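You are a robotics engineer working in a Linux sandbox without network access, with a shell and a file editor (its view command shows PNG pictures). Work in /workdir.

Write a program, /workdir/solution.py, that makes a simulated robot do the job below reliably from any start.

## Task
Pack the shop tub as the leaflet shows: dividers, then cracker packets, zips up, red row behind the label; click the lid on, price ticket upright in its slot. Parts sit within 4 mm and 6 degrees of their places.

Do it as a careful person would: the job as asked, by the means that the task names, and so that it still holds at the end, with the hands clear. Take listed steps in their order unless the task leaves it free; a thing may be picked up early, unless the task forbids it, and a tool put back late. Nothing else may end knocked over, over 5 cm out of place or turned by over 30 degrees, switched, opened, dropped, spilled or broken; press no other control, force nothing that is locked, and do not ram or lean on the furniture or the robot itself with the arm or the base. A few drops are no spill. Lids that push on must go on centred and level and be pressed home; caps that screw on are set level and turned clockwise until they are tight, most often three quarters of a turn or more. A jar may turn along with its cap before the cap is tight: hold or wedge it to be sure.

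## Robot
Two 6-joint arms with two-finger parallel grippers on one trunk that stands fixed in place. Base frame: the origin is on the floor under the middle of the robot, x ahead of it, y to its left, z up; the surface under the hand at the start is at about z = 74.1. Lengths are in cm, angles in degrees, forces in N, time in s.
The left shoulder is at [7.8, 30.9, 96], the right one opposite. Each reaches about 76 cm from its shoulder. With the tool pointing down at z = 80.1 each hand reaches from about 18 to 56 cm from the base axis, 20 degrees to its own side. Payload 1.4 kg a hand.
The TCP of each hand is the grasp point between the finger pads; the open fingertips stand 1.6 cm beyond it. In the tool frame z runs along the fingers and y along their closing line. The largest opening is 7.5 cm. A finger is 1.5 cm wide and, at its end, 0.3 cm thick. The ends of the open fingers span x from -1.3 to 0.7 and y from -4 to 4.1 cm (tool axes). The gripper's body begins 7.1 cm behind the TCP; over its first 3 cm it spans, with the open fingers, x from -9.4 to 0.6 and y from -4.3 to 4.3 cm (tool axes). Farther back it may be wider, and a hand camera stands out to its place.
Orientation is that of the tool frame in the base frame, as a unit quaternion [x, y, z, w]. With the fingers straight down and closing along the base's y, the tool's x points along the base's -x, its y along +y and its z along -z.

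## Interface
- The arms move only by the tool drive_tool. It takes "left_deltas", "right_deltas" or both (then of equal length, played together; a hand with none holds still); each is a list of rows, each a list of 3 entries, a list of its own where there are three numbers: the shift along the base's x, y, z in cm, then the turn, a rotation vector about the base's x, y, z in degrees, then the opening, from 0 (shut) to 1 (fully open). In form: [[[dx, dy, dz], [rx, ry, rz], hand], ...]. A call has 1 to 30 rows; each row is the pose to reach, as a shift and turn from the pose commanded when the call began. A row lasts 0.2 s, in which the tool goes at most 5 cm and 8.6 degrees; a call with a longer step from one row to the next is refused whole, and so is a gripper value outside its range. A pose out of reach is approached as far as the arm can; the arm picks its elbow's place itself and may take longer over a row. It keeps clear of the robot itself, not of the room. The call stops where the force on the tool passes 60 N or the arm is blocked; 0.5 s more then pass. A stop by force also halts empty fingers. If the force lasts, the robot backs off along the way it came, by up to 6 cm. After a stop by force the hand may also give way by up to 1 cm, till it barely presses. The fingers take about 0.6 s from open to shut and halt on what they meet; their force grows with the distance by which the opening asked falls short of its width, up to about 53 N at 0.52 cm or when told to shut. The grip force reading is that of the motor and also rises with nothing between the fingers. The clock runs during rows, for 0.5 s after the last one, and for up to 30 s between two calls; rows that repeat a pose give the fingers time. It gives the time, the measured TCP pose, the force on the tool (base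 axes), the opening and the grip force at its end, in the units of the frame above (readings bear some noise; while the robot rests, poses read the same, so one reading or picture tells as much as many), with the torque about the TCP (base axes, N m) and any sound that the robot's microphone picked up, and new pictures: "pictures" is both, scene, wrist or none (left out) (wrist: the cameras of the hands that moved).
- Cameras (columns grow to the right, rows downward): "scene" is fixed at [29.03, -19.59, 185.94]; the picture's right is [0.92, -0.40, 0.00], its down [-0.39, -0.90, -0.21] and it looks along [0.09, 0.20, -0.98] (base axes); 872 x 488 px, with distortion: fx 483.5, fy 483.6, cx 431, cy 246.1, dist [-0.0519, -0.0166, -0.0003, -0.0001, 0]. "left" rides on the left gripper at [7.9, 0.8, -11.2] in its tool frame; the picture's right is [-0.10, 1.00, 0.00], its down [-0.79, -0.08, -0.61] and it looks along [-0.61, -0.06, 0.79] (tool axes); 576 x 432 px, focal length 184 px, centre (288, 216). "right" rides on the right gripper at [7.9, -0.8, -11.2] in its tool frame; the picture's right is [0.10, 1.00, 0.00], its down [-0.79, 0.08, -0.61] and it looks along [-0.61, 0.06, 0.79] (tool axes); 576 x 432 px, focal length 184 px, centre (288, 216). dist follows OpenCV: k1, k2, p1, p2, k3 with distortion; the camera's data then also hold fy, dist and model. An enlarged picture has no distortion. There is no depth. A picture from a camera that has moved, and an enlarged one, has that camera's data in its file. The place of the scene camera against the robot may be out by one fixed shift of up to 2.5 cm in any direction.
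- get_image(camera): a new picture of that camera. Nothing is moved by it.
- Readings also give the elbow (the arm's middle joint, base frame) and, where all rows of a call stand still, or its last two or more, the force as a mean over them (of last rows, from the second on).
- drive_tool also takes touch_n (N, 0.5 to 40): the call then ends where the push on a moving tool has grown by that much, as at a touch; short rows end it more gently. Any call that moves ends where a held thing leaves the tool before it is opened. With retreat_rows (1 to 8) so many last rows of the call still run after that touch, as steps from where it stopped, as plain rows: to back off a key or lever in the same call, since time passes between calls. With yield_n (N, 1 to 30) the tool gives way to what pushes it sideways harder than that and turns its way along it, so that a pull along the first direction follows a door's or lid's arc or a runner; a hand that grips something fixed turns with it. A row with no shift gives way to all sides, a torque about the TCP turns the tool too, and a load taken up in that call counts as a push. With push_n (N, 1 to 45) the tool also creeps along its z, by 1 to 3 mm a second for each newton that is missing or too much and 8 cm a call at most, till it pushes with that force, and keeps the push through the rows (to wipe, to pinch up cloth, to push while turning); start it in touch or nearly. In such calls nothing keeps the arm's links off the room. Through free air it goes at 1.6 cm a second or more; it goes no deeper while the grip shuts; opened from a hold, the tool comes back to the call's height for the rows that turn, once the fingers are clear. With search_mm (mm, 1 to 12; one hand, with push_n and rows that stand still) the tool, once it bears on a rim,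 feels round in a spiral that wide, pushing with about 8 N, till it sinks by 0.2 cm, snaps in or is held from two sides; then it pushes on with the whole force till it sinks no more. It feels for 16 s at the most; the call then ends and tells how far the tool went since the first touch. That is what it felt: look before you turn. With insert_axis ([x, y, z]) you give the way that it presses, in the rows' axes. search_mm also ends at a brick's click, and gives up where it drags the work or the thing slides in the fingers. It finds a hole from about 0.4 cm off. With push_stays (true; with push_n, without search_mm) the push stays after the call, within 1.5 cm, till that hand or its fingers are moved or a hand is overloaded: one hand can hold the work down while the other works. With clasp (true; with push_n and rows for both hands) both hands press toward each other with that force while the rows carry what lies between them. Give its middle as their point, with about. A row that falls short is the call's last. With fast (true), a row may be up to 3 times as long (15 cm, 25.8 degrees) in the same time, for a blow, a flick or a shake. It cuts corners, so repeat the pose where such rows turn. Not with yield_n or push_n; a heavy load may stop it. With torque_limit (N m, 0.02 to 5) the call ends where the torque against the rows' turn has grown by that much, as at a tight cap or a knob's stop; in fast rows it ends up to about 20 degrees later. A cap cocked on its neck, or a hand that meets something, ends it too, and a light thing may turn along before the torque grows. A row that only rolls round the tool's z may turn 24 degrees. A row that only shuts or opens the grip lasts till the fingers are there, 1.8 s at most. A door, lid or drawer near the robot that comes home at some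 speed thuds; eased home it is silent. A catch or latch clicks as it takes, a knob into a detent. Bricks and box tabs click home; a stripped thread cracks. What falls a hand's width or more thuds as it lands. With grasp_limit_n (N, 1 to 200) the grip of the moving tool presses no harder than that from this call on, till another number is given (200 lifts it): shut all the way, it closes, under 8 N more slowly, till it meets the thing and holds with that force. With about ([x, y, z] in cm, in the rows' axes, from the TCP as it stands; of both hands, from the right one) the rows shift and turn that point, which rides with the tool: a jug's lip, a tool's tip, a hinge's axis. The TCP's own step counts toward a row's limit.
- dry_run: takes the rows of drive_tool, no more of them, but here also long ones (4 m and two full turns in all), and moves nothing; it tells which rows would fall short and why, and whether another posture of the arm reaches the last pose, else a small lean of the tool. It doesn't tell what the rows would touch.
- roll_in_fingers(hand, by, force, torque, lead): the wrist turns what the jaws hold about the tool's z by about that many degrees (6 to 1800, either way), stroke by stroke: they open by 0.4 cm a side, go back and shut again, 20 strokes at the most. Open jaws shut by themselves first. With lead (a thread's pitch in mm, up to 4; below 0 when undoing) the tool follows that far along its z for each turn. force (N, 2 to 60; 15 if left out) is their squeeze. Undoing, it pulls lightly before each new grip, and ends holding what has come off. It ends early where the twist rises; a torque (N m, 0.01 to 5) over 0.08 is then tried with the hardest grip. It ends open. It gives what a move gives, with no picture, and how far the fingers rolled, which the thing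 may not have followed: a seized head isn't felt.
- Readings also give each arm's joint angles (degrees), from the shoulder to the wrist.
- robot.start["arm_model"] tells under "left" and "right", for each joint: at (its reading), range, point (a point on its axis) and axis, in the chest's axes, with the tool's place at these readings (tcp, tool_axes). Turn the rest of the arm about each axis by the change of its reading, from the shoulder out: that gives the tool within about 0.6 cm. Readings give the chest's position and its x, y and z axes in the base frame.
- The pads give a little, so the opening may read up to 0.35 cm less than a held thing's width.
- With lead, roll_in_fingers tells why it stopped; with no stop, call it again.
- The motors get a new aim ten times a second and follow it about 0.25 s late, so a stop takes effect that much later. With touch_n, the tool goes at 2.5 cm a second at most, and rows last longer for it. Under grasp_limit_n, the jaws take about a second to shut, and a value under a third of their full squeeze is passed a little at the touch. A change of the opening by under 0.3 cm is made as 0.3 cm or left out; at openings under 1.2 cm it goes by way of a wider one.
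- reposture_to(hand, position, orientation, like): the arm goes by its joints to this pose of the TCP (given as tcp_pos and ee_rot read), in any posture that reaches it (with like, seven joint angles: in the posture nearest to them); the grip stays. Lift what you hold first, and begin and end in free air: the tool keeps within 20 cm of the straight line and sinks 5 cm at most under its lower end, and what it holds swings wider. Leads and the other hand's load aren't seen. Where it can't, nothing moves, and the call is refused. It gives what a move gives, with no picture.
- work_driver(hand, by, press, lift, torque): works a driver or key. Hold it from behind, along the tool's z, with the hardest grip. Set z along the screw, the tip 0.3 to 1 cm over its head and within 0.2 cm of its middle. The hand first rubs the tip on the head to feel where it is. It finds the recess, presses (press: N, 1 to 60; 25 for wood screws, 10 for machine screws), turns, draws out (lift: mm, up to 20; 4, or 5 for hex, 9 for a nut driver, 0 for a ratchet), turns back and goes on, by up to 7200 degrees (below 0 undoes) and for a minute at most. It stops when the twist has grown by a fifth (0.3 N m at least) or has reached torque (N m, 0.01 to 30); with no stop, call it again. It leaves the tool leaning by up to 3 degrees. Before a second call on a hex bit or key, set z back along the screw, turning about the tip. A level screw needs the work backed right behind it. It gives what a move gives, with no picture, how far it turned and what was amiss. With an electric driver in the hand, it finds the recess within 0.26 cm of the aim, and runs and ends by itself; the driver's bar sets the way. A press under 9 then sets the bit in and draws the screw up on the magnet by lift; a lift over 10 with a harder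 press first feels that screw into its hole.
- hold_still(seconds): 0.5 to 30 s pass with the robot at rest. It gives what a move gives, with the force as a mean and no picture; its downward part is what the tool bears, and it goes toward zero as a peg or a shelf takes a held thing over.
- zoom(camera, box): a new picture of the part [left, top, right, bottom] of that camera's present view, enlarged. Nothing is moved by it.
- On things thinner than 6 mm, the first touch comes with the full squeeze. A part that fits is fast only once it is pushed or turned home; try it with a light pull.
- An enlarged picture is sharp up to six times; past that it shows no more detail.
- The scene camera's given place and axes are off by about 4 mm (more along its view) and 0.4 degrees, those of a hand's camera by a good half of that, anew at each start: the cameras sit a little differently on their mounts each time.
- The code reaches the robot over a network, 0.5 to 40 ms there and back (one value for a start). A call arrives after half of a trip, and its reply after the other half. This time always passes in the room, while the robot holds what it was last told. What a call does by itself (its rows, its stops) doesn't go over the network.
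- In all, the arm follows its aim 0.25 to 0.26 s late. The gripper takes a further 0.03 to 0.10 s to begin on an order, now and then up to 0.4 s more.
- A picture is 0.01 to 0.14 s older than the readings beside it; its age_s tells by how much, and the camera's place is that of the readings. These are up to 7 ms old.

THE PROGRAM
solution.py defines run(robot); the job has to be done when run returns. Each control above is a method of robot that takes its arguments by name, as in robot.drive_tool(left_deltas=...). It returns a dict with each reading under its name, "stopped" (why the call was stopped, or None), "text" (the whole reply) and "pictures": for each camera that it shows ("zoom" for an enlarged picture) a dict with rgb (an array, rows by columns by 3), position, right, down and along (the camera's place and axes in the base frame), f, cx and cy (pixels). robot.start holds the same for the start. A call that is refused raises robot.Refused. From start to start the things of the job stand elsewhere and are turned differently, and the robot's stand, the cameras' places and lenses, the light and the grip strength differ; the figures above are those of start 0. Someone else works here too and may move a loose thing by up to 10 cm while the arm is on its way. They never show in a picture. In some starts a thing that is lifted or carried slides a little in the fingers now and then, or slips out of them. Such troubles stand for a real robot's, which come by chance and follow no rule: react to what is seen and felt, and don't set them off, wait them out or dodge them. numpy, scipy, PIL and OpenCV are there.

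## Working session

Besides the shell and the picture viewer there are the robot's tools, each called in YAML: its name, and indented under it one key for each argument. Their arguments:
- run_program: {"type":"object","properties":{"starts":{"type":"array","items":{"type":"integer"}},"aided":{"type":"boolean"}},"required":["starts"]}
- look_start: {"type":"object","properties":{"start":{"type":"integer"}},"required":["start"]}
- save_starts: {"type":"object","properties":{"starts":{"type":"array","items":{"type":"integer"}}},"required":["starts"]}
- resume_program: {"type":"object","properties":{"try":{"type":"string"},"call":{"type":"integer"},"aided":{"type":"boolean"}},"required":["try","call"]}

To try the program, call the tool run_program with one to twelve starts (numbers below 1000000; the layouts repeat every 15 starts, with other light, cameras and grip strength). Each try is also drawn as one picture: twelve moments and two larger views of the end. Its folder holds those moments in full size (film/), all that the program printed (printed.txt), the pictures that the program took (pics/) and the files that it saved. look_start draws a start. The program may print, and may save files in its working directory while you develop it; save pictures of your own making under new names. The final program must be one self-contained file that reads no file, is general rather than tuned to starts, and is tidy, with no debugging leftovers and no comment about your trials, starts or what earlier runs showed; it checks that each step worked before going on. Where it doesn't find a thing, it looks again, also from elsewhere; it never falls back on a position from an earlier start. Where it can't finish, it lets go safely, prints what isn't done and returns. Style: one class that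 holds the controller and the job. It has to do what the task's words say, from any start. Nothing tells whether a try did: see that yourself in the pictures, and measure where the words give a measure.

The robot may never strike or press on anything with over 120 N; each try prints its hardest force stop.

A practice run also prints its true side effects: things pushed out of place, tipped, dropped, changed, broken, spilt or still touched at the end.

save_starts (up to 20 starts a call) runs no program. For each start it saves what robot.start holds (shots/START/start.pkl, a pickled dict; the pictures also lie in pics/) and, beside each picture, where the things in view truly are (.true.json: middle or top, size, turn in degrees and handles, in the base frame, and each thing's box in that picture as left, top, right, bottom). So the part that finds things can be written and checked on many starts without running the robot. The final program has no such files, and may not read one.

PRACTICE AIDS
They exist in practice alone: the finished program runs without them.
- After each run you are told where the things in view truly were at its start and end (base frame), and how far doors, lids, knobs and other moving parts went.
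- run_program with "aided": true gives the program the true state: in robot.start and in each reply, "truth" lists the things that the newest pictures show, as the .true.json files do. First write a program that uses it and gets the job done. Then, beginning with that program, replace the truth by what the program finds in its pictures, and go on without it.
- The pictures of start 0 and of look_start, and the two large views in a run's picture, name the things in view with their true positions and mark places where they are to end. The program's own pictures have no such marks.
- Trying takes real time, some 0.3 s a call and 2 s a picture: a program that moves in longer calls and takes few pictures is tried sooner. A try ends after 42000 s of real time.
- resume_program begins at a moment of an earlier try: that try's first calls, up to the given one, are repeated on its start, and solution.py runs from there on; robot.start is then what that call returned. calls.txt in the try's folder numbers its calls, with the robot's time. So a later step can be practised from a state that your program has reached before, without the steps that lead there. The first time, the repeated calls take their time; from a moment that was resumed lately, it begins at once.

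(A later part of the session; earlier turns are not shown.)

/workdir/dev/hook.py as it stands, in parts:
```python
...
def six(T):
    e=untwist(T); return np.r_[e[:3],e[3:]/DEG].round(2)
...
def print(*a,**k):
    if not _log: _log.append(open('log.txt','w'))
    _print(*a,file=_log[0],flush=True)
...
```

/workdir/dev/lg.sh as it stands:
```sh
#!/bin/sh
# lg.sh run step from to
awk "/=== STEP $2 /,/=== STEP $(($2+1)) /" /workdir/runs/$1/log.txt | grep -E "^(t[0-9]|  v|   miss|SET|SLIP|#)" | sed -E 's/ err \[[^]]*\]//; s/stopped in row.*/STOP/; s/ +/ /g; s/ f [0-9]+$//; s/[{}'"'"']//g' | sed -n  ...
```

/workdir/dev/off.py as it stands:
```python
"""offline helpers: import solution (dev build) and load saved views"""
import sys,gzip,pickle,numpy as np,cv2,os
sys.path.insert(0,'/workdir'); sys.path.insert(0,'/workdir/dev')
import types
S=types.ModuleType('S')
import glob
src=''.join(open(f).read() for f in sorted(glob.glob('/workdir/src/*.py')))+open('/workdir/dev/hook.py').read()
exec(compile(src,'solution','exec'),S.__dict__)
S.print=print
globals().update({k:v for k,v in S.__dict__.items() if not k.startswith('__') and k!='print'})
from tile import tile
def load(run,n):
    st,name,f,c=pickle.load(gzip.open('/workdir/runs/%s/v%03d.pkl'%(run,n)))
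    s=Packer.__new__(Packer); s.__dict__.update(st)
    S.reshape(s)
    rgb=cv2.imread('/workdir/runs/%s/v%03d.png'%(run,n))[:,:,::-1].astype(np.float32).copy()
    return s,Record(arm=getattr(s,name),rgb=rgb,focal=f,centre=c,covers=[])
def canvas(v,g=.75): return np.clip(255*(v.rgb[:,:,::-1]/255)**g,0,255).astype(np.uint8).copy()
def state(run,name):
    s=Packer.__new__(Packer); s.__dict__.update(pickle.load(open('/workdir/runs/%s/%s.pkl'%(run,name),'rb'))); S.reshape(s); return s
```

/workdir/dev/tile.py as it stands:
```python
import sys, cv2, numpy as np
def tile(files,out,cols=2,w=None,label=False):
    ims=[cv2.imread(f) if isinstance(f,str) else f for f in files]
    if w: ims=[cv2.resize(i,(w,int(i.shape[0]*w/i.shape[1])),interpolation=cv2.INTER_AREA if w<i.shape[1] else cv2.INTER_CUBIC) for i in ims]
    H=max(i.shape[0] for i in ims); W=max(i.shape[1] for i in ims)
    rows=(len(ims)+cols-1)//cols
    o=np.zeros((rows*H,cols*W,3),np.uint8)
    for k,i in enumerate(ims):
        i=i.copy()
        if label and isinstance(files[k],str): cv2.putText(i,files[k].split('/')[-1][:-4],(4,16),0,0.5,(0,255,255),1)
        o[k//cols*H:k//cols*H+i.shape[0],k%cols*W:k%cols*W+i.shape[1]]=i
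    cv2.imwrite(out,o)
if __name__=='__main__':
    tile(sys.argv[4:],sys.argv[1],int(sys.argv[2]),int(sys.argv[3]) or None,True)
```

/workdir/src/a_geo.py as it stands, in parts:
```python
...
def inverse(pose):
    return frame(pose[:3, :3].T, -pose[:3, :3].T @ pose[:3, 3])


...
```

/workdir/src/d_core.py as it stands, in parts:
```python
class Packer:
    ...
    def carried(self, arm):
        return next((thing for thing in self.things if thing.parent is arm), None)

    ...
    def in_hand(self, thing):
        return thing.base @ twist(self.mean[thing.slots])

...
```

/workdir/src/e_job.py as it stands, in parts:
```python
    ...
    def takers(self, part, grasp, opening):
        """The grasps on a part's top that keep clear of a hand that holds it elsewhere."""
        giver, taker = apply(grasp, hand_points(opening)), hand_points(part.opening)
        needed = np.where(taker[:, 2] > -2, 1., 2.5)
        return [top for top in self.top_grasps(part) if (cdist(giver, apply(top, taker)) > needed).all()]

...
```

```bash
cd /workdir && for r in 55:8 57:8 77:16; do echo "== $r"; awk "/=== STEP ${r#*:} /,/=== STEP $((${r#*:}+1)) /" runs/052_start${r%:*}/log.txt | grep -E "^(#|SET|SLIP|SAVED)" | cut -c1-190; done
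```

```text
== 55:8
# drop (1, 0.57)
SLIP at step 8 red packet t 347.4 [ 34.45  -3.56  88.68 -89.27]
SAVED slip230 t 347.4 call 230
# made out red packet v 112 [40.9 -0.7 82. ] yaw 1 tilt 90 M 1.99 flip 1.66 next 0.00 92s
# made out red packet v 120 [40.9 -0.6 82.1] yaw 179 tilt 90 M 2.16 flip 1.46 next 0.00 96s
SAVED hunted272 t 434.9 call 272
# truth err [-0.  0. -0.] yaw 0.0 tilt 90 
# safest risk 4.2 ('right', 'cost 1.50 op 2.8', array([-2.4,  0. ,  4.2]), 'z', array([-0.29,  0.71, -0.64])) 5s
# safest risk 0.0 ('right', 'cost 0.41 op 0.0', array([-2.4,  1.4,  4.8]), 'z', array([ 0.04, -0.08, -1.  ])) 0s
# made out red packet v 130 [40.9 -0.6 82.1] yaw 1 tilt 90 M 2.04 flip 1.23 next 0.00 108s
# made out red packet v 138 [40.9 -0.6 82.1] yaw -1 tilt 89 M 2.12 flip 1.45 next 0.00 92s
SAVED hunted329 t 569.3 call 329
# truth err [-0.   0.1 -0.1] yaw 1.0 tilt 90 
# safest risk 4.0 ('right', 'cost 1.50 op 2.8', array([2.4, 0. , 2.3]), 'z', array([-0.31,  0.71, -0.63])) 5s
# safest risk 0.0 ('right', 'cost 0.40 op 0.0', array([ 2.4, -1.4,  4.8]), 'z', array([ 0.04, -0.08, -1.  ])) 0s
# made out red packet v 148 [40.9 -0.6 82.1] yaw -0 tilt 90 M 2.06 flip 1.25 next 0.00 107s
# made out red packet v 156 [40.9 -0.6 82.1] yaw 179 tilt 89 M 2.14 flip 1.49 next 0.00 91s
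SAVED hunted386 t 703.3 call 386
# truth err [-0.   0.1 -0. ] yaw 1.0 tilt 90 
# safest risk 4.1 ('right', 'cost 1.50 op 2.8', array([-2.4,  0. ,  2.3]), 'z', array([-0.31,  0.71, -0.63])) 4s
# safest risk 0.0 ('right', 'cost 0.40 op 0.0', array([-2.4,  1.4,  4.8]), 'z', array([ 0.04, -0.08, -1.  ])) 0s
# made out red packet v 166 [40.9 -0.6 82.1] yaw 180 tilt 90 M 2.05 flip 1.49 next 0.00 126s
# made out red packet v 174 [40.9 -0.6 82.1] yaw -1 tilt 90 M 2.14 flip 1.53 next 0.00 99s
SAVED hunted443 t 839.0 call 443
# truth err [-0.   0.1 -0.1] yaw 1.0 tilt 90 
# safest risk 4.1 ('right', 'cost 1.50 op 2.8', array([2.4, 0. , 2.3]), 'z', array([-0.3 ,  0.71, -0.63])) 4s
# safest risk 0.0 ('right', 'cost 0.43 op 0.0', array([ 2.4, -1.4,  4.8]), 'z', array([ 0.04, -0.08, -1.  ])) 0s
# made out red packet v 184 [40.9 -0.5 82.1] yaw -0 tilt 90 M 1.95 flip 0.93 next 0.00 126s
# made out red packet v 192 [40.9 -0.6 82.1] yaw -1 tilt 89 M 2.14 flip 1.50 next 0.00 98s
SAVED hunted500 t 977.1 call 500
# truth err [-0.   0.1 -0.1] yaw 1.0 tilt 90 
# safest risk 4.0 ('right', 'cost 1.50 op 2.8', array([2.4, 0. , 2.3]), 'z', array([-0.31,  0.71, -0.63])) 4s
# made out red packet v 203 [41.2 -0.5 80.7] yaw -177 tilt 90 M 1.85 flip 1.62 next 0.00 91s
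# made out red packet v 211 [41.3 -0.5 80.7] yaw 4 tilt 90 M 1.60 flip 1.38 next 0.00 79s
SAVED hunted556 t 1113.7 call 556
# truth err [ 1.8 -0.5  0. ] yaw 4.0 tilt 90 [(37.3, -8.2, 79.3, -84.0, 0), (43.3, -0.3, 81.3, 4.0, 90), (59.4, -20.2, 79.5, -92.0, 0)]
# safest risk 0.0 ('right', 'cost 1.20 op 6.4', array([ 0. , -0.9,  3.6]), 'z', array([ 0.11,  0.  , -0.99])) 0s
SETBACK step 8 Setback('the red packet cannot be passed to the other hand')
SETBACK step 8 Setback('the red packet cannot be passed to the other hand')
SETBACK step 8 Setback('the red packet cannot be passed to the other hand')
SAVED fail08 t 1158.0 call 570
== 57:8
# drop (1, 0.31)
SLIP at step 8 red packet t 338.6 [ 41.96  -3.78  87.97 -90.75]
SAVED slip225 t 338.6 call 225
# made out red packet v 110 [53.6 -8.5 81.1] yaw -91 tilt 31 M 1.71 flip 1.28 next 0.00 115s
# made out red packet v 116 [53.6 -8.5 81.1] yaw 91 tilt 32 M 1.81 flip 1.03 next 0.00 61s
SAVED hunted262 t 428.0 call 262
# truth err [ 0. -0.  0.] yaw -89.0 tilt 32 
# safest risk inf None 2s
# safest risk 0.0 ('right', 'cost 0.47 op 0.0', array([-0.9,  2.1,  6.8]), 'z', array([ 0.43, -0.25, -0.87])) 0s
# made out red packet v 124 [53.6 -8.9 81.2] yaw -77 tilt 38 M 1.77 flip 1.53 next 0.00 77s
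# made out red packet v 130 [53.6 -8.9 81.3] yaw -76 tilt 37 M 1.68 flip 1.41 next 0.00 70s
SAVED hunted308 t 548.1 call 308
# truth err [-0.   0.1 -0. ] yaw -78.0 tilt 36 
# safest risk 103.1 ('left', 'cost 1.17 op 2.8', array([-2.4,  0. ,  2.3]), 'z', array([ 0.07, -0.79, -0.61])) 4s
# safest risk 0.0 ('right', 'cost 0.44 op 0.0', array([ 0.6, -1.9,  7. ]), 'z', array([ 0.25,  0.43, -0.87])) 1s
# made out red packet v 138 [53.7 -9.3 81.3] yaw 109 tilt 43 M 1.71 flip 1.52 next 0.00 89s
# made out red packet v 144 [53.7 -9.3 81.2] yaw -71 tilt 43 M 1.66 flip 1.41 next 0.00 76s
SAVED hunted354 t 668.5 call 354
# truth err [ 0.   0.1 -0.1] yaw -73.0 tilt 42 
# safest risk 75.8 ('left', 'cost 1.17 op 2.8', array([-2.4,  0. ,  2.3]), 'z', array([ 0.11, -0.72, -0.68])) 3s
# safest risk 0.0 ('right', 'cost 0.53 op 0.0', array([-0.4, -1.9,  6.4]), 'z', array([ 0.5 ,  0.  , -0.87])) 1s
# made out red packet v 152 [54.1 -9.7 81.2] yaw 127 tilt 57 M 1.66 flip 1.35 next 0.00 91s
# made out red packet v 158 [54.  -9.7 81.2] yaw -53 tilt 57 M 1.82 flip 1.56 next 0.00 80s
SAVED hunted400 t 788.2 call 400
# truth err [ 0.   0.  -0.1] yaw -55.0 tilt 57 
# safest risk 7.1 ('left', 'cost 1.00 op 2.8', array([-2.4,  0. ,  2.3]), 'z', array([ 0.37, -0.5 , -0.78])) 3s
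# safest risk 0.0 ('right', 'cost 0.72 op 0.0', array([-1.5, -1.6,  6.5]), 'z', array([-0.  ,  0.5 , -0.87])) 2s
# made out red packet v 166 [54.1 -9.6 81.1] yaw 110 tilt 50 M 1.79 flip 1.57 next 0.00 91s
# made out red packet v 172 [54.  -9.6 81.1] yaw -70 tilt 50 M 1.77 flip 1.30 next 0.00 69s
SAVED hunted446 t 916.1 call 446
# truth err [-0. -0. -0.] yaw -72.0 tilt 50 
# safest risk 5.2 ('right', 'cost 1.60 op 6.4', array([-0.3, -0.9,  4.9]), 'z', array([ 0.69,  0.45, -0.57])) 5s
SETBACK step 8 Setback('the red packet cannot be passed to the other hand')
SETBACK step 8 Setback('the red packet cannot be passed to the other hand')
SETBACK step 8 Setback('the red packet cannot be passed to the other hand')
SAVED fail08 t 956.9 call 460
== 77:16
# drop (1, 0.2)
SLIP at step 16 white packet t 1266.9 [ 45.02 -23.2   84.7  -72.02]
SAVED slip695 t 1266.9 call 695
# made out white packet v 283 [ 45.9 -29.5  79.4] yaw -118 tilt 69 M 2.07 flip 1.74 next 0.00 65s
# made out white packet v 291 [ 45.9 -29.5  79.4] yaw 62 tilt 70 M 2.08 flip 1.63 next 0.00 50s
SAVED hunted737 t 1369.6 call 737
# truth err [0.  0.  0.1] yaw -116.0 tilt 69 
# safest risk 7.1 ('right', 'cost 1.60 op 6.4', array([0.3, 0.9, 4.9]), 'z', array([ 0.72,  0.2 , -0.66])) 3s
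# safest risk 0.0 ('right', 'cost 0.37 op 0.0', array([3.1, 1.6, 4.8]), 'z', array([ 0.  , -0.09, -1.  ])) 0s
# made out white packet v 301 [ 45.8 -29.4  79.2] yaw -145 tilt 80 M 1.90 flip 1.64 next 0.00 96s
# made out white packet v 309 [ 45.8 -29.4  79.2] yaw -144 tilt 80 M 1.83 flip 1.58 next 0.00 82s
SAVED hunted794 t 1524.3 call 794
# truth err [ 0. -0.  0.] yaw -143.0 tilt 79 
# safest risk 6.0 ('right', 'cost 1.60 op 6.4', array([-0.3, -0.9,  4.9]), 'z', array([ 0.57,  0.11, -0.82])) 4s
# safest risk 0.0 ('right', 'cost 0.34 op 0.0', array([-2.8, -2.2,  4.2]), 'z', array([ 0.  , -0.09, -1.  ])) 0s
# made out white packet v 319 [ 45.9 -29.4  78.6] yaw -154 tilt 92 M 1.79 flip 1.70 next 0.00 70s
# made out white packet v 327 [ 45.9 -29.4  78.5] yaw 26 tilt 91 M 1.80 flip 1.68 next 0.00 70s
SAVED hunted851 t 1682.2 call 851
# truth err [-0. -0. -0.] yaw -155.0 tilt 90 
# safest risk 0.0 ('right', 'cost 1.60 op 6.4', array([0.3, 0.9, 3.6]), 'z', array([ 0.01,  0.02, -1.  ])) 2s
SETBACK step 16 Setback('the white packet cannot be passed to the other hand')
SETBACK step 16 Setback('the white packet cannot be passed to the other hand')
SETBACK step 16 Setback('the white packet cannot be passed to the other hand')
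SAVED fail16 t 1734.2 call 866
```

```bash
cd /workdir && cat > dev/t.py <<'EOF'
from off import *
import time
for run,name in (('052_start55','fail08'),('052_start57','fail08'),('052_start77','fail16')):
    s=state(run,name); part=s.carried(s.right); giver=s.right; taker=s.left
    held=inverse(s.in_hand(part)); print(run,'held',held.round(2),giver.width)
    T=s.takers(part,held,giver.width); print('takers',len(T),len(s.takers(part,part.grasp,6.4)),len(s.takers(part,part.grasp,giver.width)), six(inverse(part.grasp)@held))
EOF
cd dev && python3 t.py
```

```text
052_start55 held [[-0.   -1.    0.    0.  ]
 [-0.    0.    1.   -0.94]
 [-1.    0.   -0.    3.56]
 [ 0.    0.    0.    1.  ]] 5.05
takers 0 6 0 [0. 0. 0. 0. 0. 0.]
052_start57 held [[-0.   -0.98  0.21 -0.33]
 [-0.    0.21  0.98 -0.91]
 [-1.    0.   -0.    4.92]
 [ 0.    0.    0.    1.  ]] 4.87
takers 0 1 0 [0. 0. 0. 0. 0. 0.]
052_start77 held [[-0.   -0.98 -0.21  0.33]
 [-0.    0.21 -0.98  0.91]
 [ 1.   -0.   -0.    3.56]
 [ 0.    0.    0.    1.  ]] 5.15
takers 6 6 6 [0. 0. 0. 0. 0. 0.]
```

```bash
cd /workdir && for r in 65:9 65:14 68:9 68:14 75:12 76:15; do echo "== $r"; awk "/=== STEP ${r#*:} /,/=== STEP $((${r#*:}+1)) /" runs/052_start${r%:*}/log.txt | grep -E "^(#|SET|SLIP)" | awk '/made out/{m=$0; next} {if(m)print m; m=""; print}' | sed -E 's/array//g; s/ +/ /g; s/ [0-9]+s$//' | cut -c1-130 | head -24; done; tail -5 runs/052_start65/printed.txt; ls runs/052_start65 | grep -v -E '^(v|o)[0-9]' | head -80 | tr '\n' ' '
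```

```text
== 65:9
SLIP at step 9 red packet t 518.2 [ 44.06 -12.1 87.37 -80.4 ]
# made out red packet v 135 [ 40.3 -16.6 74.9] yaw -79 tilt 90 M 1.63 flip 1.30 next 0.00
# truth err [-0.2 0. -0. ] yaw -80.0 tilt 90 
# safest risk 0.0 ('right', 'cost 1.20 op 6.4', ([0. , 0.9, 3.6]), 'z', ([-0. , 0.02, -1. ]))
# made out red packet v 154 [ 40.2 -16.2 74.9] yaw 99 tilt 90 M 1.30 flip 1.13 next 0.00
# truth err [-0.2 0.2 -0. ] yaw -80.0 tilt 90 
# safest risk 1.9 ('right', 'cost 1.60 op 6.4', ([-0.3, -0.9, 4.9]), 'z', ([-0.03, 0.17, -0.99]))
# safest risk 0.0 ('right', 'cost 0.31 op 0.0', ([-0.4, -3.2, 4.6]), 'z', ([ 0. , -0.09, -1. ]))
# made out red packet v 173 [ 40.1 -15.7 74.9] yaw 98 tilt 90 M 1.26 flip 1.11 next 0.00
# truth err [-0.3 0.5 -0.1] yaw -81.0 tilt 90 
# safest risk 1.9 ('right', 'cost 1.60 op 6.4', ([-0.3, -0.9, 2.1]), 'z', ([-0.02, 0.16, -0.99]))
# safest risk 0.0 ('right', 'cost 0.24 op 0.0', ([-0.5, -3.2, 3.8]), 'z', ([ 0. , -0.09, -1. ]))
# made out red packet v 191 [ 46.5 -17.6 74.9] yaw -81 tilt 90 M 1.27 flip 1.09 next 0.00
# truth err [-0.2 -0.6 -0. ] yaw -82.0 tilt 90 
# safest risk 0.0 ('right', 'cost 1.20 op 6.4', ([0. , 0.9, 2.1]), 'z', ([-0. , 0.04, -1. ]))
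# made out red packet v 210 [ 46.4 -17. 74.9] yaw 95 tilt 90 M 1.30 flip 0.76 next 0.00
# truth err [-0.3 0.5 -0. ] yaw -84.0 tilt 90 
# safest risk 0.0 ('right', 'cost 1.20 op 6.4', ([ 0. , -0.9, 3.6]), 'z', ([ 0.01, -0.07, -1. ]))
# made out red packet v 229 [ 46.4 -17.4 74.9] yaw 96 tilt 90 M 1.28 flip 1.15 next 0.00
# truth err [-0.2 -0.7 -0.1] yaw -85.0 tilt 90 
# safest risk 0.0 ('right', 'cost 1.20 op 6.4', ([ 0. , -0.9, 2.1]), 'z', ([-0. , 0.04, -1. ]))
# made out red packet v 248 [ 46.4 -17.9 74.9] yaw 95 tilt 90 M 1.28 flip 1.03 next 0.00
# truth err [-0.2 -0.6 -0.1] yaw -86.0 tilt 90 
# safest risk 0.0 ('right', 'cost 1.20 op 6.4', ([ 0. , -0.9, 4.9]), 'z', ([-0.01, 0.06, -1. ]))
== 65:14
# drop (1, 0.21)
SLIP at step 14 green packet t 3654.8 [ 43.77 -22.05 84.74 -77.35]
# made out green packet v 625 [ 52.3 -24. 75. ] yaw 110 tilt 90 M 1.76 flip 1.57 next 0.00
# truth err [-0.1 -0. 0. ] yaw -69.0 tilt 90 
# safest risk 4.8 ('right', 'cost 1.85 op 6.4', ([-0.3, 0.9, 1.7]), 'z', ([ 0.17, 0.26, -0.95]))
# safest risk 0.0 ('right', 'cost 0.23 op 0.0', ([-0.4, 3.2, 4.7]), 'z', ([ 0. , -0.09, -1. ]))
# made out green packet v 643 [ 54.1 -26.1 74.9] yaw -70 tilt 90 M 1.71 flip 1.27 next 0.00
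# truth err [-0.1 -0.1 -0. ] yaw -69.0 tilt 90 
# safest risk 0.0 ('right', 'cost 1.20 op 6.4', ([ 0. , -0.9, 2.1]), 'z', ([ 0. , -0.02, -1. ]))
# meeting [ 29. 9. 114. 0. 57. -43.] [ 26. 5. 107. 13. 72. 26.]
== 68:9
# drop (1, 0.12)
SLIP at step 9 red packet t 385.3 [ 57.38 -23.68 84.19 -92.72]
# made out red packet v 128 [ 54.4 -25.1 80. ] yaw 87 tilt 55 M 1.70 flip 1.32 next 0.00
# truth err [-0.4 -0.3 0.1] yaw -93.0 tilt 56 
# safest risk 7.1 ('right', 'cost 0.97 op 2.0', ([0. , 0. , 9.5]), 'z', ([ 0.51, -0.42, -0.75]))
# safest risk 0.0 ('right', 'cost 0.25 op 0.0', ([ 1.6, -2.6, 6.5]), 'z', ([-0. , -0.09, -1. ]))
# made out red packet v 146 [ 52.3 -20.2 75. ] yaw 84 tilt 90 M 1.68 flip 1.40 next 0.00
# truth err [-0.3 -0.3 -0. ] yaw -95.0 tilt 90 
# safest risk 40.4 ('right', 'cost 1.85 op 6.4', ([ 0.3, -0.9, 5.3]), 'z', ([ 0.24, -0.23, -0.94]))
# safest risk 0.0 ('right', 'cost 0.24 op 0.0', ([ 0.5, -3.2, 5.6]), 'z', ([ 0.08, -0.04, -1. ]))
# made out red packet v 164 [ 52.2 -20.1 75. ] yaw -98 tilt 90 M 1.69 flip 1.51 next 0.00
# truth err [-0.3 -0.3 0. ] yaw -98.0 tilt 90 
# safest risk 25.5 ('right', 'cost 1.85 op 6.4', ([-0.3, 0.9, 5.3]), 'z', ([ 0.23, -0.25, -0.94]))
# safest risk 0.0 ('right', 'cost 0.22 op 0.0', ([-0.4, 3.2, 5.6]), 'z', ([ 0.08, -0.04, -1. ]))
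# made out red packet v 182 [ 52.2 -20. 75. ] yaw -100 tilt 90 M 1.73 flip 1.55 next 0.00
# truth err [-0.2 -0.4 0.1] yaw -100.0 tilt 90 
# safest risk 16.7 ('right', 'cost 1.85 op 6.4', ([-0.3, 0.9, 5.3]), 'z', ([ 0.22, -0.26, -0.94]))
# safest risk 0.0 ('right', 'cost 0.20 op 0.0', ([-0.4, 3.2, 5.6]), 'z', ([ 0.08, -0.04, -1. ]))
# made out red packet v 200 [ 52.1 -19.9 75. ] yaw -102 tilt 90 M 1.72 flip 1.55 next 0.00
# truth err [-0.3 -0.3 0.1] yaw -101.0 tilt 90 
# safest risk 9.8 ('right', 'cost 1.85 op 6.4', ([-0.3, 0.9, 5.3]), 'z', ([ 0.21, -0.27, -0.94]))
# made out red packet v 219 [ 53.3 -19.6 75. ] yaw -90 tilt 90 M 1.72 flip 1.56 next 0.00
# truth err [-0.2 -0.4 0. ] yaw -90.0 tilt 90 
# safest risk 2.3 ('right', 'cost 1.85 op 6.4', ([-0.3, 0.9, 2.5]), 'z', ([ 0.26, -0.19, -0.95]))
== 68:14
SLIP at step 14 green packet t 3929.0 [ 51.93 -27.4 74.59 -93.2 ]
# made out green packet v 660 [ 53.4 -18.7 74.9] yaw -99 tilt 90 M 1.27 flip 1.17 next 0.00
# truth err [ 1.8 8.5 -4. ] yaw -93.0 tilt 13 [(39.0, -7.3, 78.4, -90.0, 0), (51.8, -40.5, 78.6, -92.0, 0), (52.0, -26.9, 78.6, -9
# safest risk 0.0 ('right', 'cost 1.45 op 6.4', ([-0. , 0.9, 2.5]), 'z', ([ 0.25, -0.12, -0.96]))
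# made out green packet v 679 [ 53.5 -18. 74.9] yaw -99 tilt 90 M 1.26 flip 1.15 next 0.00
# truth err [ 1.9 9.2 -4. ] yaw -93.0 tilt 13 [(39.0, -7.3, 78.4, -90.0, 0), (51.8, -40.5, 78.6, -92.0, 0), (52.0, -26.9, 78.6, -9
# safest risk 0.0 ('right', 'cost 1.60 op 6.4', ([0.3, 0.9, 4.9]), 'z', ([ 0.02, 0.11, -0.99]))
# made out green packet v 698 [ 53.7 -17.5 74.9] yaw 80 tilt 90 M 1.21 flip 1.11 next 0.00
# truth err [ 2.2 9.7 -4. ] yaw -93.0 tilt 13 [(39.0, -7.3, 78.4, -90.0, 0), (51.8, -40.5, 78.6, -92.0, 0), (52.0, -26.9, 78.6, -9
# safest risk 0.0 ('right', 'cost 1.45 op 6.4', ([ 0. , -0.9, 2.5]), 'z', ([ 0.25, -0.12, -0.96]))
# made out green packet v 717 [ 53.7 -16.5 74.9] yaw -101 tilt 90 M 1.19 flip 1.10 next 1.01
# truth err [ 2.2 10.7 -4. ] yaw -93.0 tilt 13 [(39.0, -7.3, 78.4, -90.0, 0), (51.8, -40.5, 78.6, -92.0, 0), (52.0, -26.9, 78.6, -
# safest risk 0.0 ('right', 'cost 2.30 op 6.4', ([0.3, 0.9, 4.9]), 'z', ([ 0.03, 0.11, -0.99]))
# made out green packet v 736 [ 53.9 -15.6 74.9] yaw 78 tilt 90 M 1.21 flip 1.13 next 1.18
# truth err [ 2.4 11.7 -4. ] yaw -93.0 tilt 13 [(39.0, -7.3, 78.4, -90.0, 0), (51.8, -40.5, 78.6, -92.0, 0), (52.0, -26.9, 78.6, -
# safest risk 0.4 ('right', 'cost 1.85 op 6.4', ([-0.3, -0.9, 2.5]), 'z', ([ 0.28, 0.04, -0.96]))
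# made out green packet v 755 [ 54.3 -15. 74.8] yaw -103 tilt 91 M 1.21 flip 1.12 next 1.17
# truth err [ 2.7 12.2 -4.1] yaw -93.0 tilt 13 [(39.0, -7.3, 78.4, -90.0, 0), (51.8, -40.5, 78.6, -92.0, 0), (52.0, -26.9, 78.6, -
# safest risk 0.5 ('right', 'cost 1.85 op 6.4', ([0.3, 0.9, 2.5]), 'z', ([ 0.29, 0.03, -0.96]))
# made out green packet v 774 [ 54.5 -14.3 74.8] yaw -104 tilt 91 M 1.20 flip 1.09 next 1.05
# truth err [ 2.9 13. -4.1] yaw -93.0 tilt 13 [(39.0, -7.3, 78.4, -90.0, 0), (51.8, -40.5, 78.6, -92.0, 0), (52.0, -26.9, 78.6, -9
# safest risk 0.0 ('right', 'cost 2.55 op 6.4', ([0.3, 0.9, 2.5]), 'z', ([ 0.28, -0.04, -0.96]))
SETBACK step 14 Setback('the green packet has fallen and could not be picked up')
# made out green packet v 793 [ 54.7 -13.3 74.9] yaw 75 tilt 91 M 1.28 flip 1.15 next 1.14
== 75:12
# drop (1, 0.2)
SLIP at step 12 orange packet t 623.2 [ 55.66 -17.82 86.2 -23.62]
# made out orange packet v 189 [ 67.4 -16.2 75. ] yaw 130 tilt 89 M 1.23 flip 1.09 next 0.00
# truth err [-0.1 0.1 0. ] yaw -51.0 tilt 90 
# safest risk inf None
# safest risk 0.6 ('right', 'cost 1.14 op 0.0', ([ 0.7, -3. , 7.2]), 'z', ([ 0.43, 0.25, -0.87]))
# made out orange packet v 203 [ 66.8 -16.4 75.4] yaw -55 tilt 89 M 1.11 flip 1.09 next 0.00
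# truth err [-0.5 -0.2 0.4] yaw -54.0 tilt 90 
# safest risk inf None
# safest risk 0.1 ('right', 'cost 0.60 op 0.0', ([-2. , 2.9, 6.2]), 'z', ([ 0.5 , -0. , -0.87]))
# made out orange packet v 217 [ 67.3 -16.5 75.6] yaw 124 tilt 89 M 1.18 flip 1.01 next 0.00
# truth err [-0.3 -0.2 0.6] yaw -56.0 tilt 90 
# safest risk 1.6 ('right', 'cost 2.10 op 6.4', ([0.3, 0.7, 1.3]), 'z', ([ 0.48, 0.2 , -0.86]))
# safest risk 0.7 ('right', 'cost 0.96 op 0.0', ([2.1, 3. , 1.5]), 'z', ([ 0.5 , -0. , -0.87]))
# made out orange packet v 231 [ 67.2 -16.6 75.1] yaw -60 tilt 89 M 1.33 flip 1.24 next 0.00
# truth err [-0.5 -0.3 0.1] yaw -58.0 tilt 90 
# safest risk inf None
# safest risk 0.0 ('right', 'cost 1.40 op 0.0', ([0.5, 3. , 7.2]), 'z', ([ 0.43, 0.25, -0.87]))
# made out orange packet v 245 [ 67.2 -16.6 75.1] yaw -64 tilt 89 M 1.33 flip 1.22 next 0.00
# truth err [-0.4 -0.4 0.1] yaw -62.0 tilt 90 
# safest risk inf None
# made out orange packet v 257 [ 67.3 -16.5 75.5] yaw 118 tilt 91 M 1.16 flip 1.02 next 0.00
# truth err [-0.3 -0.3 0.5] yaw -62.0 tilt 90 
# safest risk 23.3 ('right', 'cost 2.10 op 6.4', ([0.3, 0.7, 1.3]), 'z', ([ 0.47, 0.15, -0.87]))
== 76:15
# drop (1, 0.6)
SLIP at step 15 green packet t 787.4 [ 43.1 0.06 88.67 -95.91]
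# made out green packet v 216 [45.7 1. 74.9] yaw -179 tilt 90 M 1.46 flip 1.23 next 0.00
# truth err [-0. 0.1 -0.1] yaw -179.0 tilt 90 
# safest risk 33.6 ('right', 'cost 1.45 op 6.4', ([0. , 0.9, 1.7]), 'z', ([ 0. , 0.26, -0.96]))
# safest risk 0.0 ('left', 'cost 0.18 op 0.0', ([-0.5, 3.2, 6.5]), 'z', ([-0. , -0.09, -1. ]))
# made out green packet v 232 [47.8 1.1 75.2] yaw -179 tilt 91 M 1.36 flip 1.13 next 0.00
# truth err [2. 7.6 0.2] yaw -179.0 tilt 90 [(41.9, 5.9, 78.6, -89.0, 0), (42.0, 0.0, 78.6, -89.0, 0), (49.0, 0.6, 75.1, -179.0, 9
# safest risk 2.0 ('right', 'cost 2.10 op 6.4', ([-0.3, 0.7, 1.3]), 'z', ([-0.2 , 0.48, -0.85]))
# safest risk 0.0 ('left', 'cost 0.27 op 0.0', ([-0.3, 3.2, 6.2]), 'z', ([ 0.04, 0.08, -1. ]))
# made out green packet v 248 [48.1 1.1 74.9] yaw -180 tilt 89 M 1.40 flip 1.32 next 0.00
# truth err [ 9.3 2.3 -3.6] yaw -88.0 tilt 0 [(41.9, 10.9, 78.6, -88.0, 0), (42.1, 5.0, 78.6, -88.0, 0), (49.1, 0.6, 75.1, -179.0,
# safest risk 6.7 ('right', 'cost 2.10 op 6.4', ([-0.3, 0.7, 2.8]), 'z', ([-0.2 , 0.51, -0.84]))
# safest risk 0.0 ('left', 'cost 0.28 op 0.0', ([-0.4, 3.2, 6.5]), 'z', ([-0.04, -0.08, -1. ]))
# made out green packet v 264 [48.1 1.1 74.9] yaw 0 tilt 90 M 1.54 flip 1.26 next 0.00
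# truth err [ 9.4 2.1 -3.6] yaw -82.0 tilt 0 [(40.6, 17.7, 78.6, -82.0, 0), (41.5, 11.9, 78.6, -82.0, 0), (49.1, 0.6, 75.1, -179.0
# safest risk 6.5 ('right', 'cost 2.10 op 6.4', ([ 0.3, -0.7, 2.8]), 'z', ([-0.19, 0.5 , -0.84]))
# safest risk 0.0 ('left', 'cost 0.28 op 0.0', ([ 0.5, -3.2, 6.5]), 'z', ([-0.04, -0.08, -1. ]))
# made out green packet v 280 [48. 1. 74.9] yaw -180 tilt 89 M 1.56 flip 1.43 next 0.00
# truth err [ 9.3 1.9 -3.6] yaw -79.0 tilt 0 [(39.6, 19.1, 78.6, -79.0, 0), (40.8, 13.3, 78.6, -79.0, 0), (49.1, 0.5, 75.1, -179.0
# safest risk 6.7 ('right', 'cost 2.10 op 6.4', ([-0.3, 0.7, 2.8]), 'z', ([-0.19, 0.51, -0.84]))
# made out green packet v 299 [48.1 1. 75.1] yaw 180 tilt 92 M 1.39 flip 1.15 next 0.00
# truth err [ 9.3 2. -3.4] yaw -79.0 tilt 0 [(39.6, 19.1, 78.6, -79.0, 0), (40.8, 13.3, 78.6, -79.0, 0), (49.1, 0.5, 75.1, -179.0,
# safest risk 2.5 ('right', 'cost 2.10 op 6.4', ([-0.3, 0.7, 1.3]), 'z', ([-0.19, 0.47, -0.86]))
7:179s 9:2665s FAIL 11:367s 14:308s 16:167s 20:579s 21:991s FAIL
AUDIT pac9 19.51 y4 t90; div5 0.11 y0 t0; tic1 0.38 y0 t12; lid1 0.26 y0 t0;
real 8617 s
calls.txt fail09.pkl fail21.pkl film film.png hunt088.pkl hunt096.pkl hunt1000.pkl hunt1008.pkl hunt127.pkl hunt135.pkl hunt146.pkl hunt154.pkl hunt165.pkl hunt173.pkl hunt183.pkl hunt191.pkl hunt202.pkl hunt210.pkl hunt221.pkl hunt229.pkl hunt240.pkl hunt248.pkl hunt259.pkl hunt267.pkl hunt278.pkl hunt286.pkl hunt297.pkl hunt305.pkl hunt316.pkl hunt324.pkl hunt335.pkl hunt343.pkl hunt354.pkl hunt362.pkl hunt373.pkl hunt381.pkl hunt392.pkl hunt400.pkl hunt411.pkl hunt419.pkl hunt430.pkl hunt438.pkl hunt449.pkl hunt457.pkl hunt468.pkl hunt476.pkl hunt487.pkl hunt495.pkl hunt506.pkl hunt514.pkl hunt536.pkl hunt542.pkl hunt548.pkl hunt556.pkl hunt564.pkl hunt572.pkl hunt617.pkl hunt625.pkl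 hunt635.pkl hunt643.pkl hunt682.pkl hunt690.pkl hunt723.pkl hunt731.pkl hunt758.pkl hunt764.pkl hunt772.pkl hunt778.pkl hunt786.pkl hunt792.pkl hunt801.pkl hunt807.pkl hunt815.pkl hunt821.pkl hunt848.pkl hunt854.pkl hunt862.pkl hunt870.pkl hunt878.pkl 
```

```bash
cd /workdir && sh dev/lg.sh 052_start65 9 | grep -n -E "safest|made" | head -8; sh dev/lg.sh 052_start65 9 | awk '/safest/{c++} c==1' | head -32
```

```text
45:# made out red packet v 127 [ 40.2 -16.5 75. ] yaw 99 tilt 90 M 1.66 flip 1.58 next 0.00 103s
82:# made out red packet v 135 [ 40.3 -16.6 74.9] yaw -79 tilt 90 M 1.63 flip 1.30 next 0.00 99s
86:# safest risk 0.0 (right, cost 1.20 op 6.4, array([0. , 0.9, 3.6]), z, array([-0. , 0.02, -1. ])) 0s
139:# made out red packet v 146 [ 40.2 -16.7 74.9] yaw -79 tilt 90 M 1.27 flip 1.18 next 0.00 108s
176:# made out red packet v 154 [ 40.2 -16.2 74.9] yaw 99 tilt 90 M 1.30 flip 1.13 next 0.00 93s
180:# safest risk 1.9 (right, cost 1.60 op 6.4, array([-0.3, -0.9, 4.9]), z, array([-0.03, 0.17, -0.99])) 6s
181:# safest risk 0.0 (right, cost 0.31 op 0.0, array([-0.4, -3.2, 4.6]), z, array([ 0. , -0.09, -1. ])) 0s
234:# made out red packet v 165 [ 40.3 -16.7 74.9] yaw -81 tilt 90 M 1.21 flip 1.10 next 0.00 123s
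# safest risk 0.0 (right, cost 1.20 op 6.4, array([0. , 0.9, 3.6]), z, array([-0. , 0.02, -1. ])) 0s
t635.8 r [ 41.04 -16.58 87.05] w 6.55 F [-0.7 0.2 0.5] thud
 v136 r track tray ok sc 0.92 n 37 sur 0.7 d [-0.11 0.07 -0.06 0.01 0.13 0.19]
 v136 r track rack FAIL sc 0.00 n 0 sur 0.0 d [0. 0. 0. 0. 0. 0.]
 v136 r JOLT tub ok sc 1.00 n 35 sur 0.3 d [-0.02 -0.17 0.02 -0.02 -0.03 0.25]
 v136 r track red packet ok sc 0.93 n 83 sur 0.2 d [-0.04 0.03 0.06 0.29 0.1 -0.04]
t640.6 r [ 40.91 -16.49 79.96] w 6.55 F [-1. 0.3 0.5] touch_n: 10 thud
 v137 r track tray ok sc 0.93 n 19 sur 1.3 d [-0.11 0.04 -0.09 -0.01 0.14 0.11]
 v137 r track rack FAIL sc 0.00 n 0 sur 0.0 d [0. 0. 0. 0. 0. 0.]
 v137 r track tub ok sc 1.00 n 20 sur 0.1 d [ 0. 0.02 0.01 0. 0. -0.04]
 v137 r track red packet ok sc 0.91 n 82 sur 0.1 d [ 0.01 -0. -0. 0.26 -0.06 0.04]
t642.9 r [ 40.85 -16.4 77.8 ] w 6.55 F [ 0. -0.5 0.9] touch_n: 10 thud
 v138 r track red packet ok sc 0.84 n 76 sur 0.4 d [-0.06 -0.02 -0.02 0.01 0.03 -0.05]
t644.9 r [ 40.94 -16.5 75.85] w 6.55 F [ 0.5 -0.4 0.2] touch_n: 8 thud
t646.8 r [ 40.97 -16.47 75.85] w 4.76 F [-0.4 0.2 3. ] grasp_limit_n: 8 thud
t647.9 r [ 40.97 -16.47 75.85] w 6.51 F [-0.2 0.6 0.9] thud
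t650.0 r [ 40.83 -16.47 86.49] w 6.51 F [-0.4 0.4 -0.4] thud
t654.0 r [ 31.82 -17.89 97.91] w 7.49 F [-0.2 -0.2 0.6] thud
t654.7 r [ 31.82 -17.89 97.91] w 7.49 F [0.7 0.7 0.2] thud
 v139 r track tray ok sc 0.93 n 67 sur 0.4 d [ 0.07 0.11 0.08 0.11 -0.11 0.08]
 v139 r track rack FAIL sc 1.00 n 3 sur 0.0 d [-0.01 0.02 0. -0. 0.01 -0.03]
 v139 r track tub ok sc 0.77 n 114 sur 0.8 d [-0.06 0.03 -0.02 -0.01 -0.03 -0.04]
t656.6 r [ 28.77 -19.34 98.01] w 7.49 F [ 0.8 -0.3 0.9] thud
 v140 r track tray ok sc 0.98 n 95 sur 0.0 d [ 0.02 -0.03 0.01 -0.02 -0.02 -0.01]
 v140 r track rack FAIL sc 0.90 n 3 sur 0.0 d [-0.01 0.02 0. -0. 0. -0.02]
 v140 r track tub ok sc 0.91 n 138 sur 0.3 d [-0.03 0.01 -0.01 -0. -0.01 -0.02]
t660.1 r [ 33.44 -16.14 104.53] w 7.49 F [-0.4 -0.9 -1.1] thud
t660.8 r [ 33.45 -16.14 104.53] w 7.49 F [ 0.3 -0.4 -1.9] thud
 v141 r track tray ok sc 0.94 n 189 sur 1.2 d [ 0.23 -0.12 0.11 -0.01 -0.22 -0.2 ]
 v141 r track rack FAIL sc 0.00 n 0 sur 0.0 d [0. 0. 0. 0. 0. 0.]
 v141 r track tub ok sc 0.94 n 178 sur 0.5 d [ 0.02 0.04 -0.04 0. -0.02 -0.01]
t663.1 r [ 30.36 -17.83 104.5 ] w 7.49 F [ 0.4 -0.1 -0.2] thud
```

```bash
cd /workdir && sh dev/lg.sh 052_start68 9 | awk '/safest/{c++} c==4' | grep -v "^ v" | head -16; echo;  sh dev/lg.sh 052_start55 8 | awk '/safest/{c++} c==2' | grep -v "^ v" | head -16; echo; sh dev/lg.sh 052_start76 15 | awk '/safest/{c++} c==2' | head -32
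```

```text
# safest risk 0.0 (right, cost 0.24 op 0.0, array([ 0.5, -3.2, 5.6]), z, array([ 0.08, -0.04, -1. ])) 0s
t646.4 r [ 50.86 -19.36 89.25] w 2.45 F [ 3.4 0.8 -0.6] 
t651.0 r [ 50.48 -19.34 82.23] w 0.0 F [ 0.3 -0.1 -0.2] touch_n: 10 
t653.6 r [ 50.88 -19.43 80.17] w 0.0 F [-1.9 -0.4 0.1] touch_n: 10 
t654.7 r [ 50.87 -19.61 78.19] w 0.0 F [ 0.8 0.8 -0.8] 
t656.9 r [ 50.81 -19.59 77.26] w 0.0 F [-1.6 0.6 1.8] push_n: 3 
t659.2 r [ 47.37 -16.55 76.25] w 0.0 F [0.5 0. 0.3] push_n: 3 
t660.1 r [ 47.24 -16.51 77.14] w 0.0 F [ 0. -0.6 -0.5] 
t661.9 r [ 47.26 -16.5 84.26] w 0.0 F [ 0. 0.1 -0.6] 
t668.4 r [ 40.44 -17.81 97.74] w 7.49 F [ 1.3 -0.1 0.8] 
t669.1 r [ 40.44 -17.81 97.73] w 7.49 F [0.5 0.1 0.4] 
t670.9 r [ 37.13 -19.09 97.65] w 7.49 F [0.4 0.1 0.4] 
t675.2 r [ 42.06 -16.12 104.79] w 7.49 F [-1.4 -0.7 -1.4] 
t676.0 r [ 42.06 -16.12 104.79] w 7.49 F [-0.7 -0.2 0.3] 
t677.8 r [ 38.82 -17.44 104.7 ] w 7.49 F [1.4 0. 0.7] 
t680.7 r [ 42.35 -18.33 98.49] w 7.49 F [ 0.8 0.1 -0.4] 

# safest risk 0.0 (right, cost 0.41 op 0.0, array([-2.4, 1.4, 4.8]), z, array([ 0.04, -0.08, -1. ])) 0s
t463.7 r [40.7 0.46 96.05] w 3.6 F [1.2 2. 0.8] 
t468.0 r [40.21 0.06 88.87] w 0.0 F [-1.9 -1.4 -0.6] touch_n: 10 
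t470.1 r [40.63 0.09 87.14] w 0.0 F [-0.4 -0.3 0. ] touch_n: 10 
t471.4 r [40.7 0.16 85.55] w 0.0 F [ 0.6 -0.1 14.8] 
t473.7 r [40.61 0.17 85.87] w 0.0 F [-1.5 -1.7 4.6] push_n: 3 
t475.6 r [37.55 0.93 85.24] w 0.0 F [0.8 1.3 0.5] push_n: 3 
t476.5 r [37.54 1.12 86.21] w 0.0 F [-0.4 0.5 0. ] 
t478.2 r [37.62 1.13 93.3 ] w 0.0 F [-1.5 -0.9 -0.9] 
t488.1 r [30.66 -4.12 97.54] w 7.5 F [-0.3 0.3 -1.3] 
t488.8 r [30.68 -4.13 97.57] w 7.5 F [ 0.4 0.3 -0.7] 
t490.8 r [28.13 -6.72 97.54] w 7.5 F [0.6 0.5 0.9] 
t495.1 r [ 31.48 -1.96 104.8 ] w 7.5 F [-0.5 -0.6 -0.5] 
t495.8 r [ 31.48 -1.96 104.8 ] w 7.5 F [-0.3 -0.5 -0.3] 
t497.7 r [ 29.12 -4.6 104.64] w 7.5 F [0.7 0.9 0.8] 
t500.6 r [32.71 -4.01 98.57] w 7.5 F [ 0.6 1.5 -0.3] 

# safest risk 0.0 (left, cost 0.18 op 0.0, array([-0.5, 3.2, 6.5]), z, array([-0. , -0.09, -1. ])) 0s
t910.5 r [ 28.06 -25.06 106.07] w 1.17 F [0.2 0.2 0.9] 
t916.0 l [45.95 3.56 89.19] w 0.0 F [0.2 0.6 0.1] 
 v217 l track tray FAIL sc 0.00 n 0 sur 0.0 d [0. 0. 0. 0. 0. 0.]
 v217 l track rack FAIL sc 0.00 n 0 sur 0.0 d [0. 0. 0. 0. 0. 0.]
 v217 l track tub ok sc 0.77 n 41 sur 1.2 d [-0.03 -0.21 0.04 -0.18 0.12 -0.17]
 v217 l track green packet ok sc 0.93 n 84 sur 0.3 d [-0.03 0.05 -0.02 0.45 -0.07 -0.12]
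t920.5 l [46.04 3.71 82.2 ] w 0.0 F [ 0. -0.4 -0.2] touch_n: 10 
 v218 l track tray FAIL sc 0.00 n 0 sur 0.0 d [0. 0. 0. 0. 0. 0.]
 v218 l track rack FAIL sc 0.00 n 0 sur 0.0 d [0. 0. 0. 0. 0. 0.]
 v218 l track tub ok sc 0.79 n 25 sur 0.9 d [-0.14 -0.01 -0.04 -0.05 0.21 0.04]
 v218 l track green packet ok sc 0.91 n 67 sur 0.2 d [-0.04 0.03 0.01 0.16 0.08 -0.11]
t923.1 l [46.03 3.59 80.08] w 0.0 F [ 0.8 -1.5 1. ] touch_n: 10 
t924.2 l [46.11 3.38 78.05] w 0.0 F [-2.2 0.9 0.9] 
t926.3 l [46.07 3.51 77.11] w 0.0 F [-0.5 0.1 1.2] push_n: 3 
t929.8 l [48.33 11.46 76.9 ] w 0.0 F [ 0.5 -1.2 3.8] push_n: 3 
t930.8 l [48.56 11.51 77.59] w 0.0 F [-0.1 -0.3 -0.6] 
t932.5 l [48.56 11.46 84.51] w 0.0 F [-0.8 0.9 -0.5] 
t938.2 l [ 28.05 24.97 106.16] w 1.2 F [ 1.1 -0.3 0.8] 
t942.5 r [40.55 4.6 97.59] w 7.49 F [-1.8 -0.7 -1.1] 
t943.3 r [40.55 4.61 97.62] w 7.49 F [-0.4 -1.3 -0.7] 
 v219 r track tray FAIL sc 0.00 n 0 sur 0.0 d [0. 0. 0. 0. 0. 0.]
 v219 r track rack ok sc 0.92 n 91 sur 0.1 d [-0.08 -0.02 0.06 0.01 0.08 -0.03]
 v219 r track tub FAIL sc 0.02 n 2 sur 0.0 d [ 0.01 0.01 0. 0.01 -0.02 0.02]
t945.4 r [38.06 2.18 97.52] w 7.49 F [1.3 0.7 0.9] 
 v220 r track tray FAIL sc 0.00 n 0 sur 0.0 d [0. 0. 0. 0. 0. 0.]
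 v220 r track rack ok sc 0.92 n 83 sur 0.1 d [-0.09 0.04 0.12 0.07 0.1 0.02]
 v220 r track tub FAIL sc 0.00 n 0 sur 0.0 d [ 0. 0.01 -0. 0.01 -0.01 0.02]
t950.3 r [42.85 5. 98.61] w 7.49 F [-1.3 -1. -0.6] 
t951.0 r [42.85 5. 98.62] w 7.49 F [-1. -0.5 -0.8] 
 v221 r track tray FAIL sc 0.00 n 0 sur 0.0 d [0. 0. 0. 0. 0. 0.]
 v221 r track rack ok sc 0.93 n 93 sur 0.4 d [ 0.15 0.27 0.03 -0.01 0.1 -0.44]
```

```bash
cd /workdir && grep -h -E "^scale" runs/052_start*/log.txt | tr '\n' ' '; echo; for d in runs/052_start*; do echo -n "$d: "; grep -E "grasp_limit_n': 8" $d/log.txt | sed -E 's/^t([0-9]+)\.[0-9] (.).* w ([0-9.]+) F \[.* (-?[0-9.]+) *\].*/\1\2:\3(\4)/' | tr '\n' ' '; echo; done; cd runs/052_start65 && python3 ../../dev/tile.py /tmp/a.png 3 500 v133.png v152.png v138.png
```

```text
scale -0.0292 0.0013 scale -0.0180 0.0015 scale 0.0330 0.0006 scale -0.0003 0.0008 scale -0.0196 0.0010 scale 0.0136 0.0006 scale -0.0341 0.0008 scale -0.0380 0.0008 scale -0.0329 0.0011 scale -0.0122 0.0009 
runs/052_start55: 1155r:5.05(0.4) 
runs/052_start57: 954r:4.87(0.8) 
runs/052_start65: 646r:4.76(3.) 773r:4.25(4.9) 1042r:4.02(1.9) 1168r:3.98(0.3) 1298r:3.98(0.3) 1427r:3.9(4.1) 1559r:3.86(0.8) 1691r:3.51(2.8) 1819r:3.51(2.7) 1944r:3.47(3.3) 2067r:3.43(1.9) 2188r:3.43(0.7) 2310r:3.47(1.7) 2435r:3.35(0.2) 2560r:3.39(0.4) 2683r:3.35(0.4) 2802r:3.39(1.3) 2923r:3.35(1.5) 3045r:2.96(-0.6) 3166r:2.89(2.) 3898r:4.99(2.8) 
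runs/052_start66: 985r:5.2(0.4) 
runs/052_start67: 
runs/052_start68: 1061r:3.1(1.2) 1187r:4.92(-0.2) 1839r:4.61(3.7) 1962r:4.27(3.) 2084r:4.32(1.6) 2580r:3.94(1.3) 2698r:3.6(0.8) 2808r:0.0(0.) 2999r:0.0(-0.4) 3212r:0.0(0.2) 3317r:0.0(0.) 3611r:0.0(-0.2) 4050r:3.67(1.) 4176r:3.7(0.4) 4303r:3.17(1.) 4426r:3.14(1.1) 4550r:3.17(0.4) 4674r:3.12(2.4) 4795r:3.12(-0.2) 4919r:3.12(0.) 5037r:3.17(4.7) 5154r:3.12(2.7) 5262r:3.17(-0.3) 5368r:3.12(0.6) 5475r:3.17(3.9) 5584r:3.07(0.7) 5819r:0.0(1.3) 5927r:3.0(0.7) 6033r:2.9(0.3) 6141r:2.88(0.7) 6250r:2.86(-0.2) 
runs/052_start71: 
runs/052_start75: 1445r:4.38(0.2) 1564r:4.23(3.2) 2699r:4.09(-0.3) 
runs/052_start76: 1608r:4.67(1.5) 1744r:4.53(0.5) 1870r:4.46(-1.3) 2274l:4.48(1.5) 
runs/052_start77: 540r:5.19(1.) 1102r:5.2(0.5) 1732r:5.15(0.8) 
```

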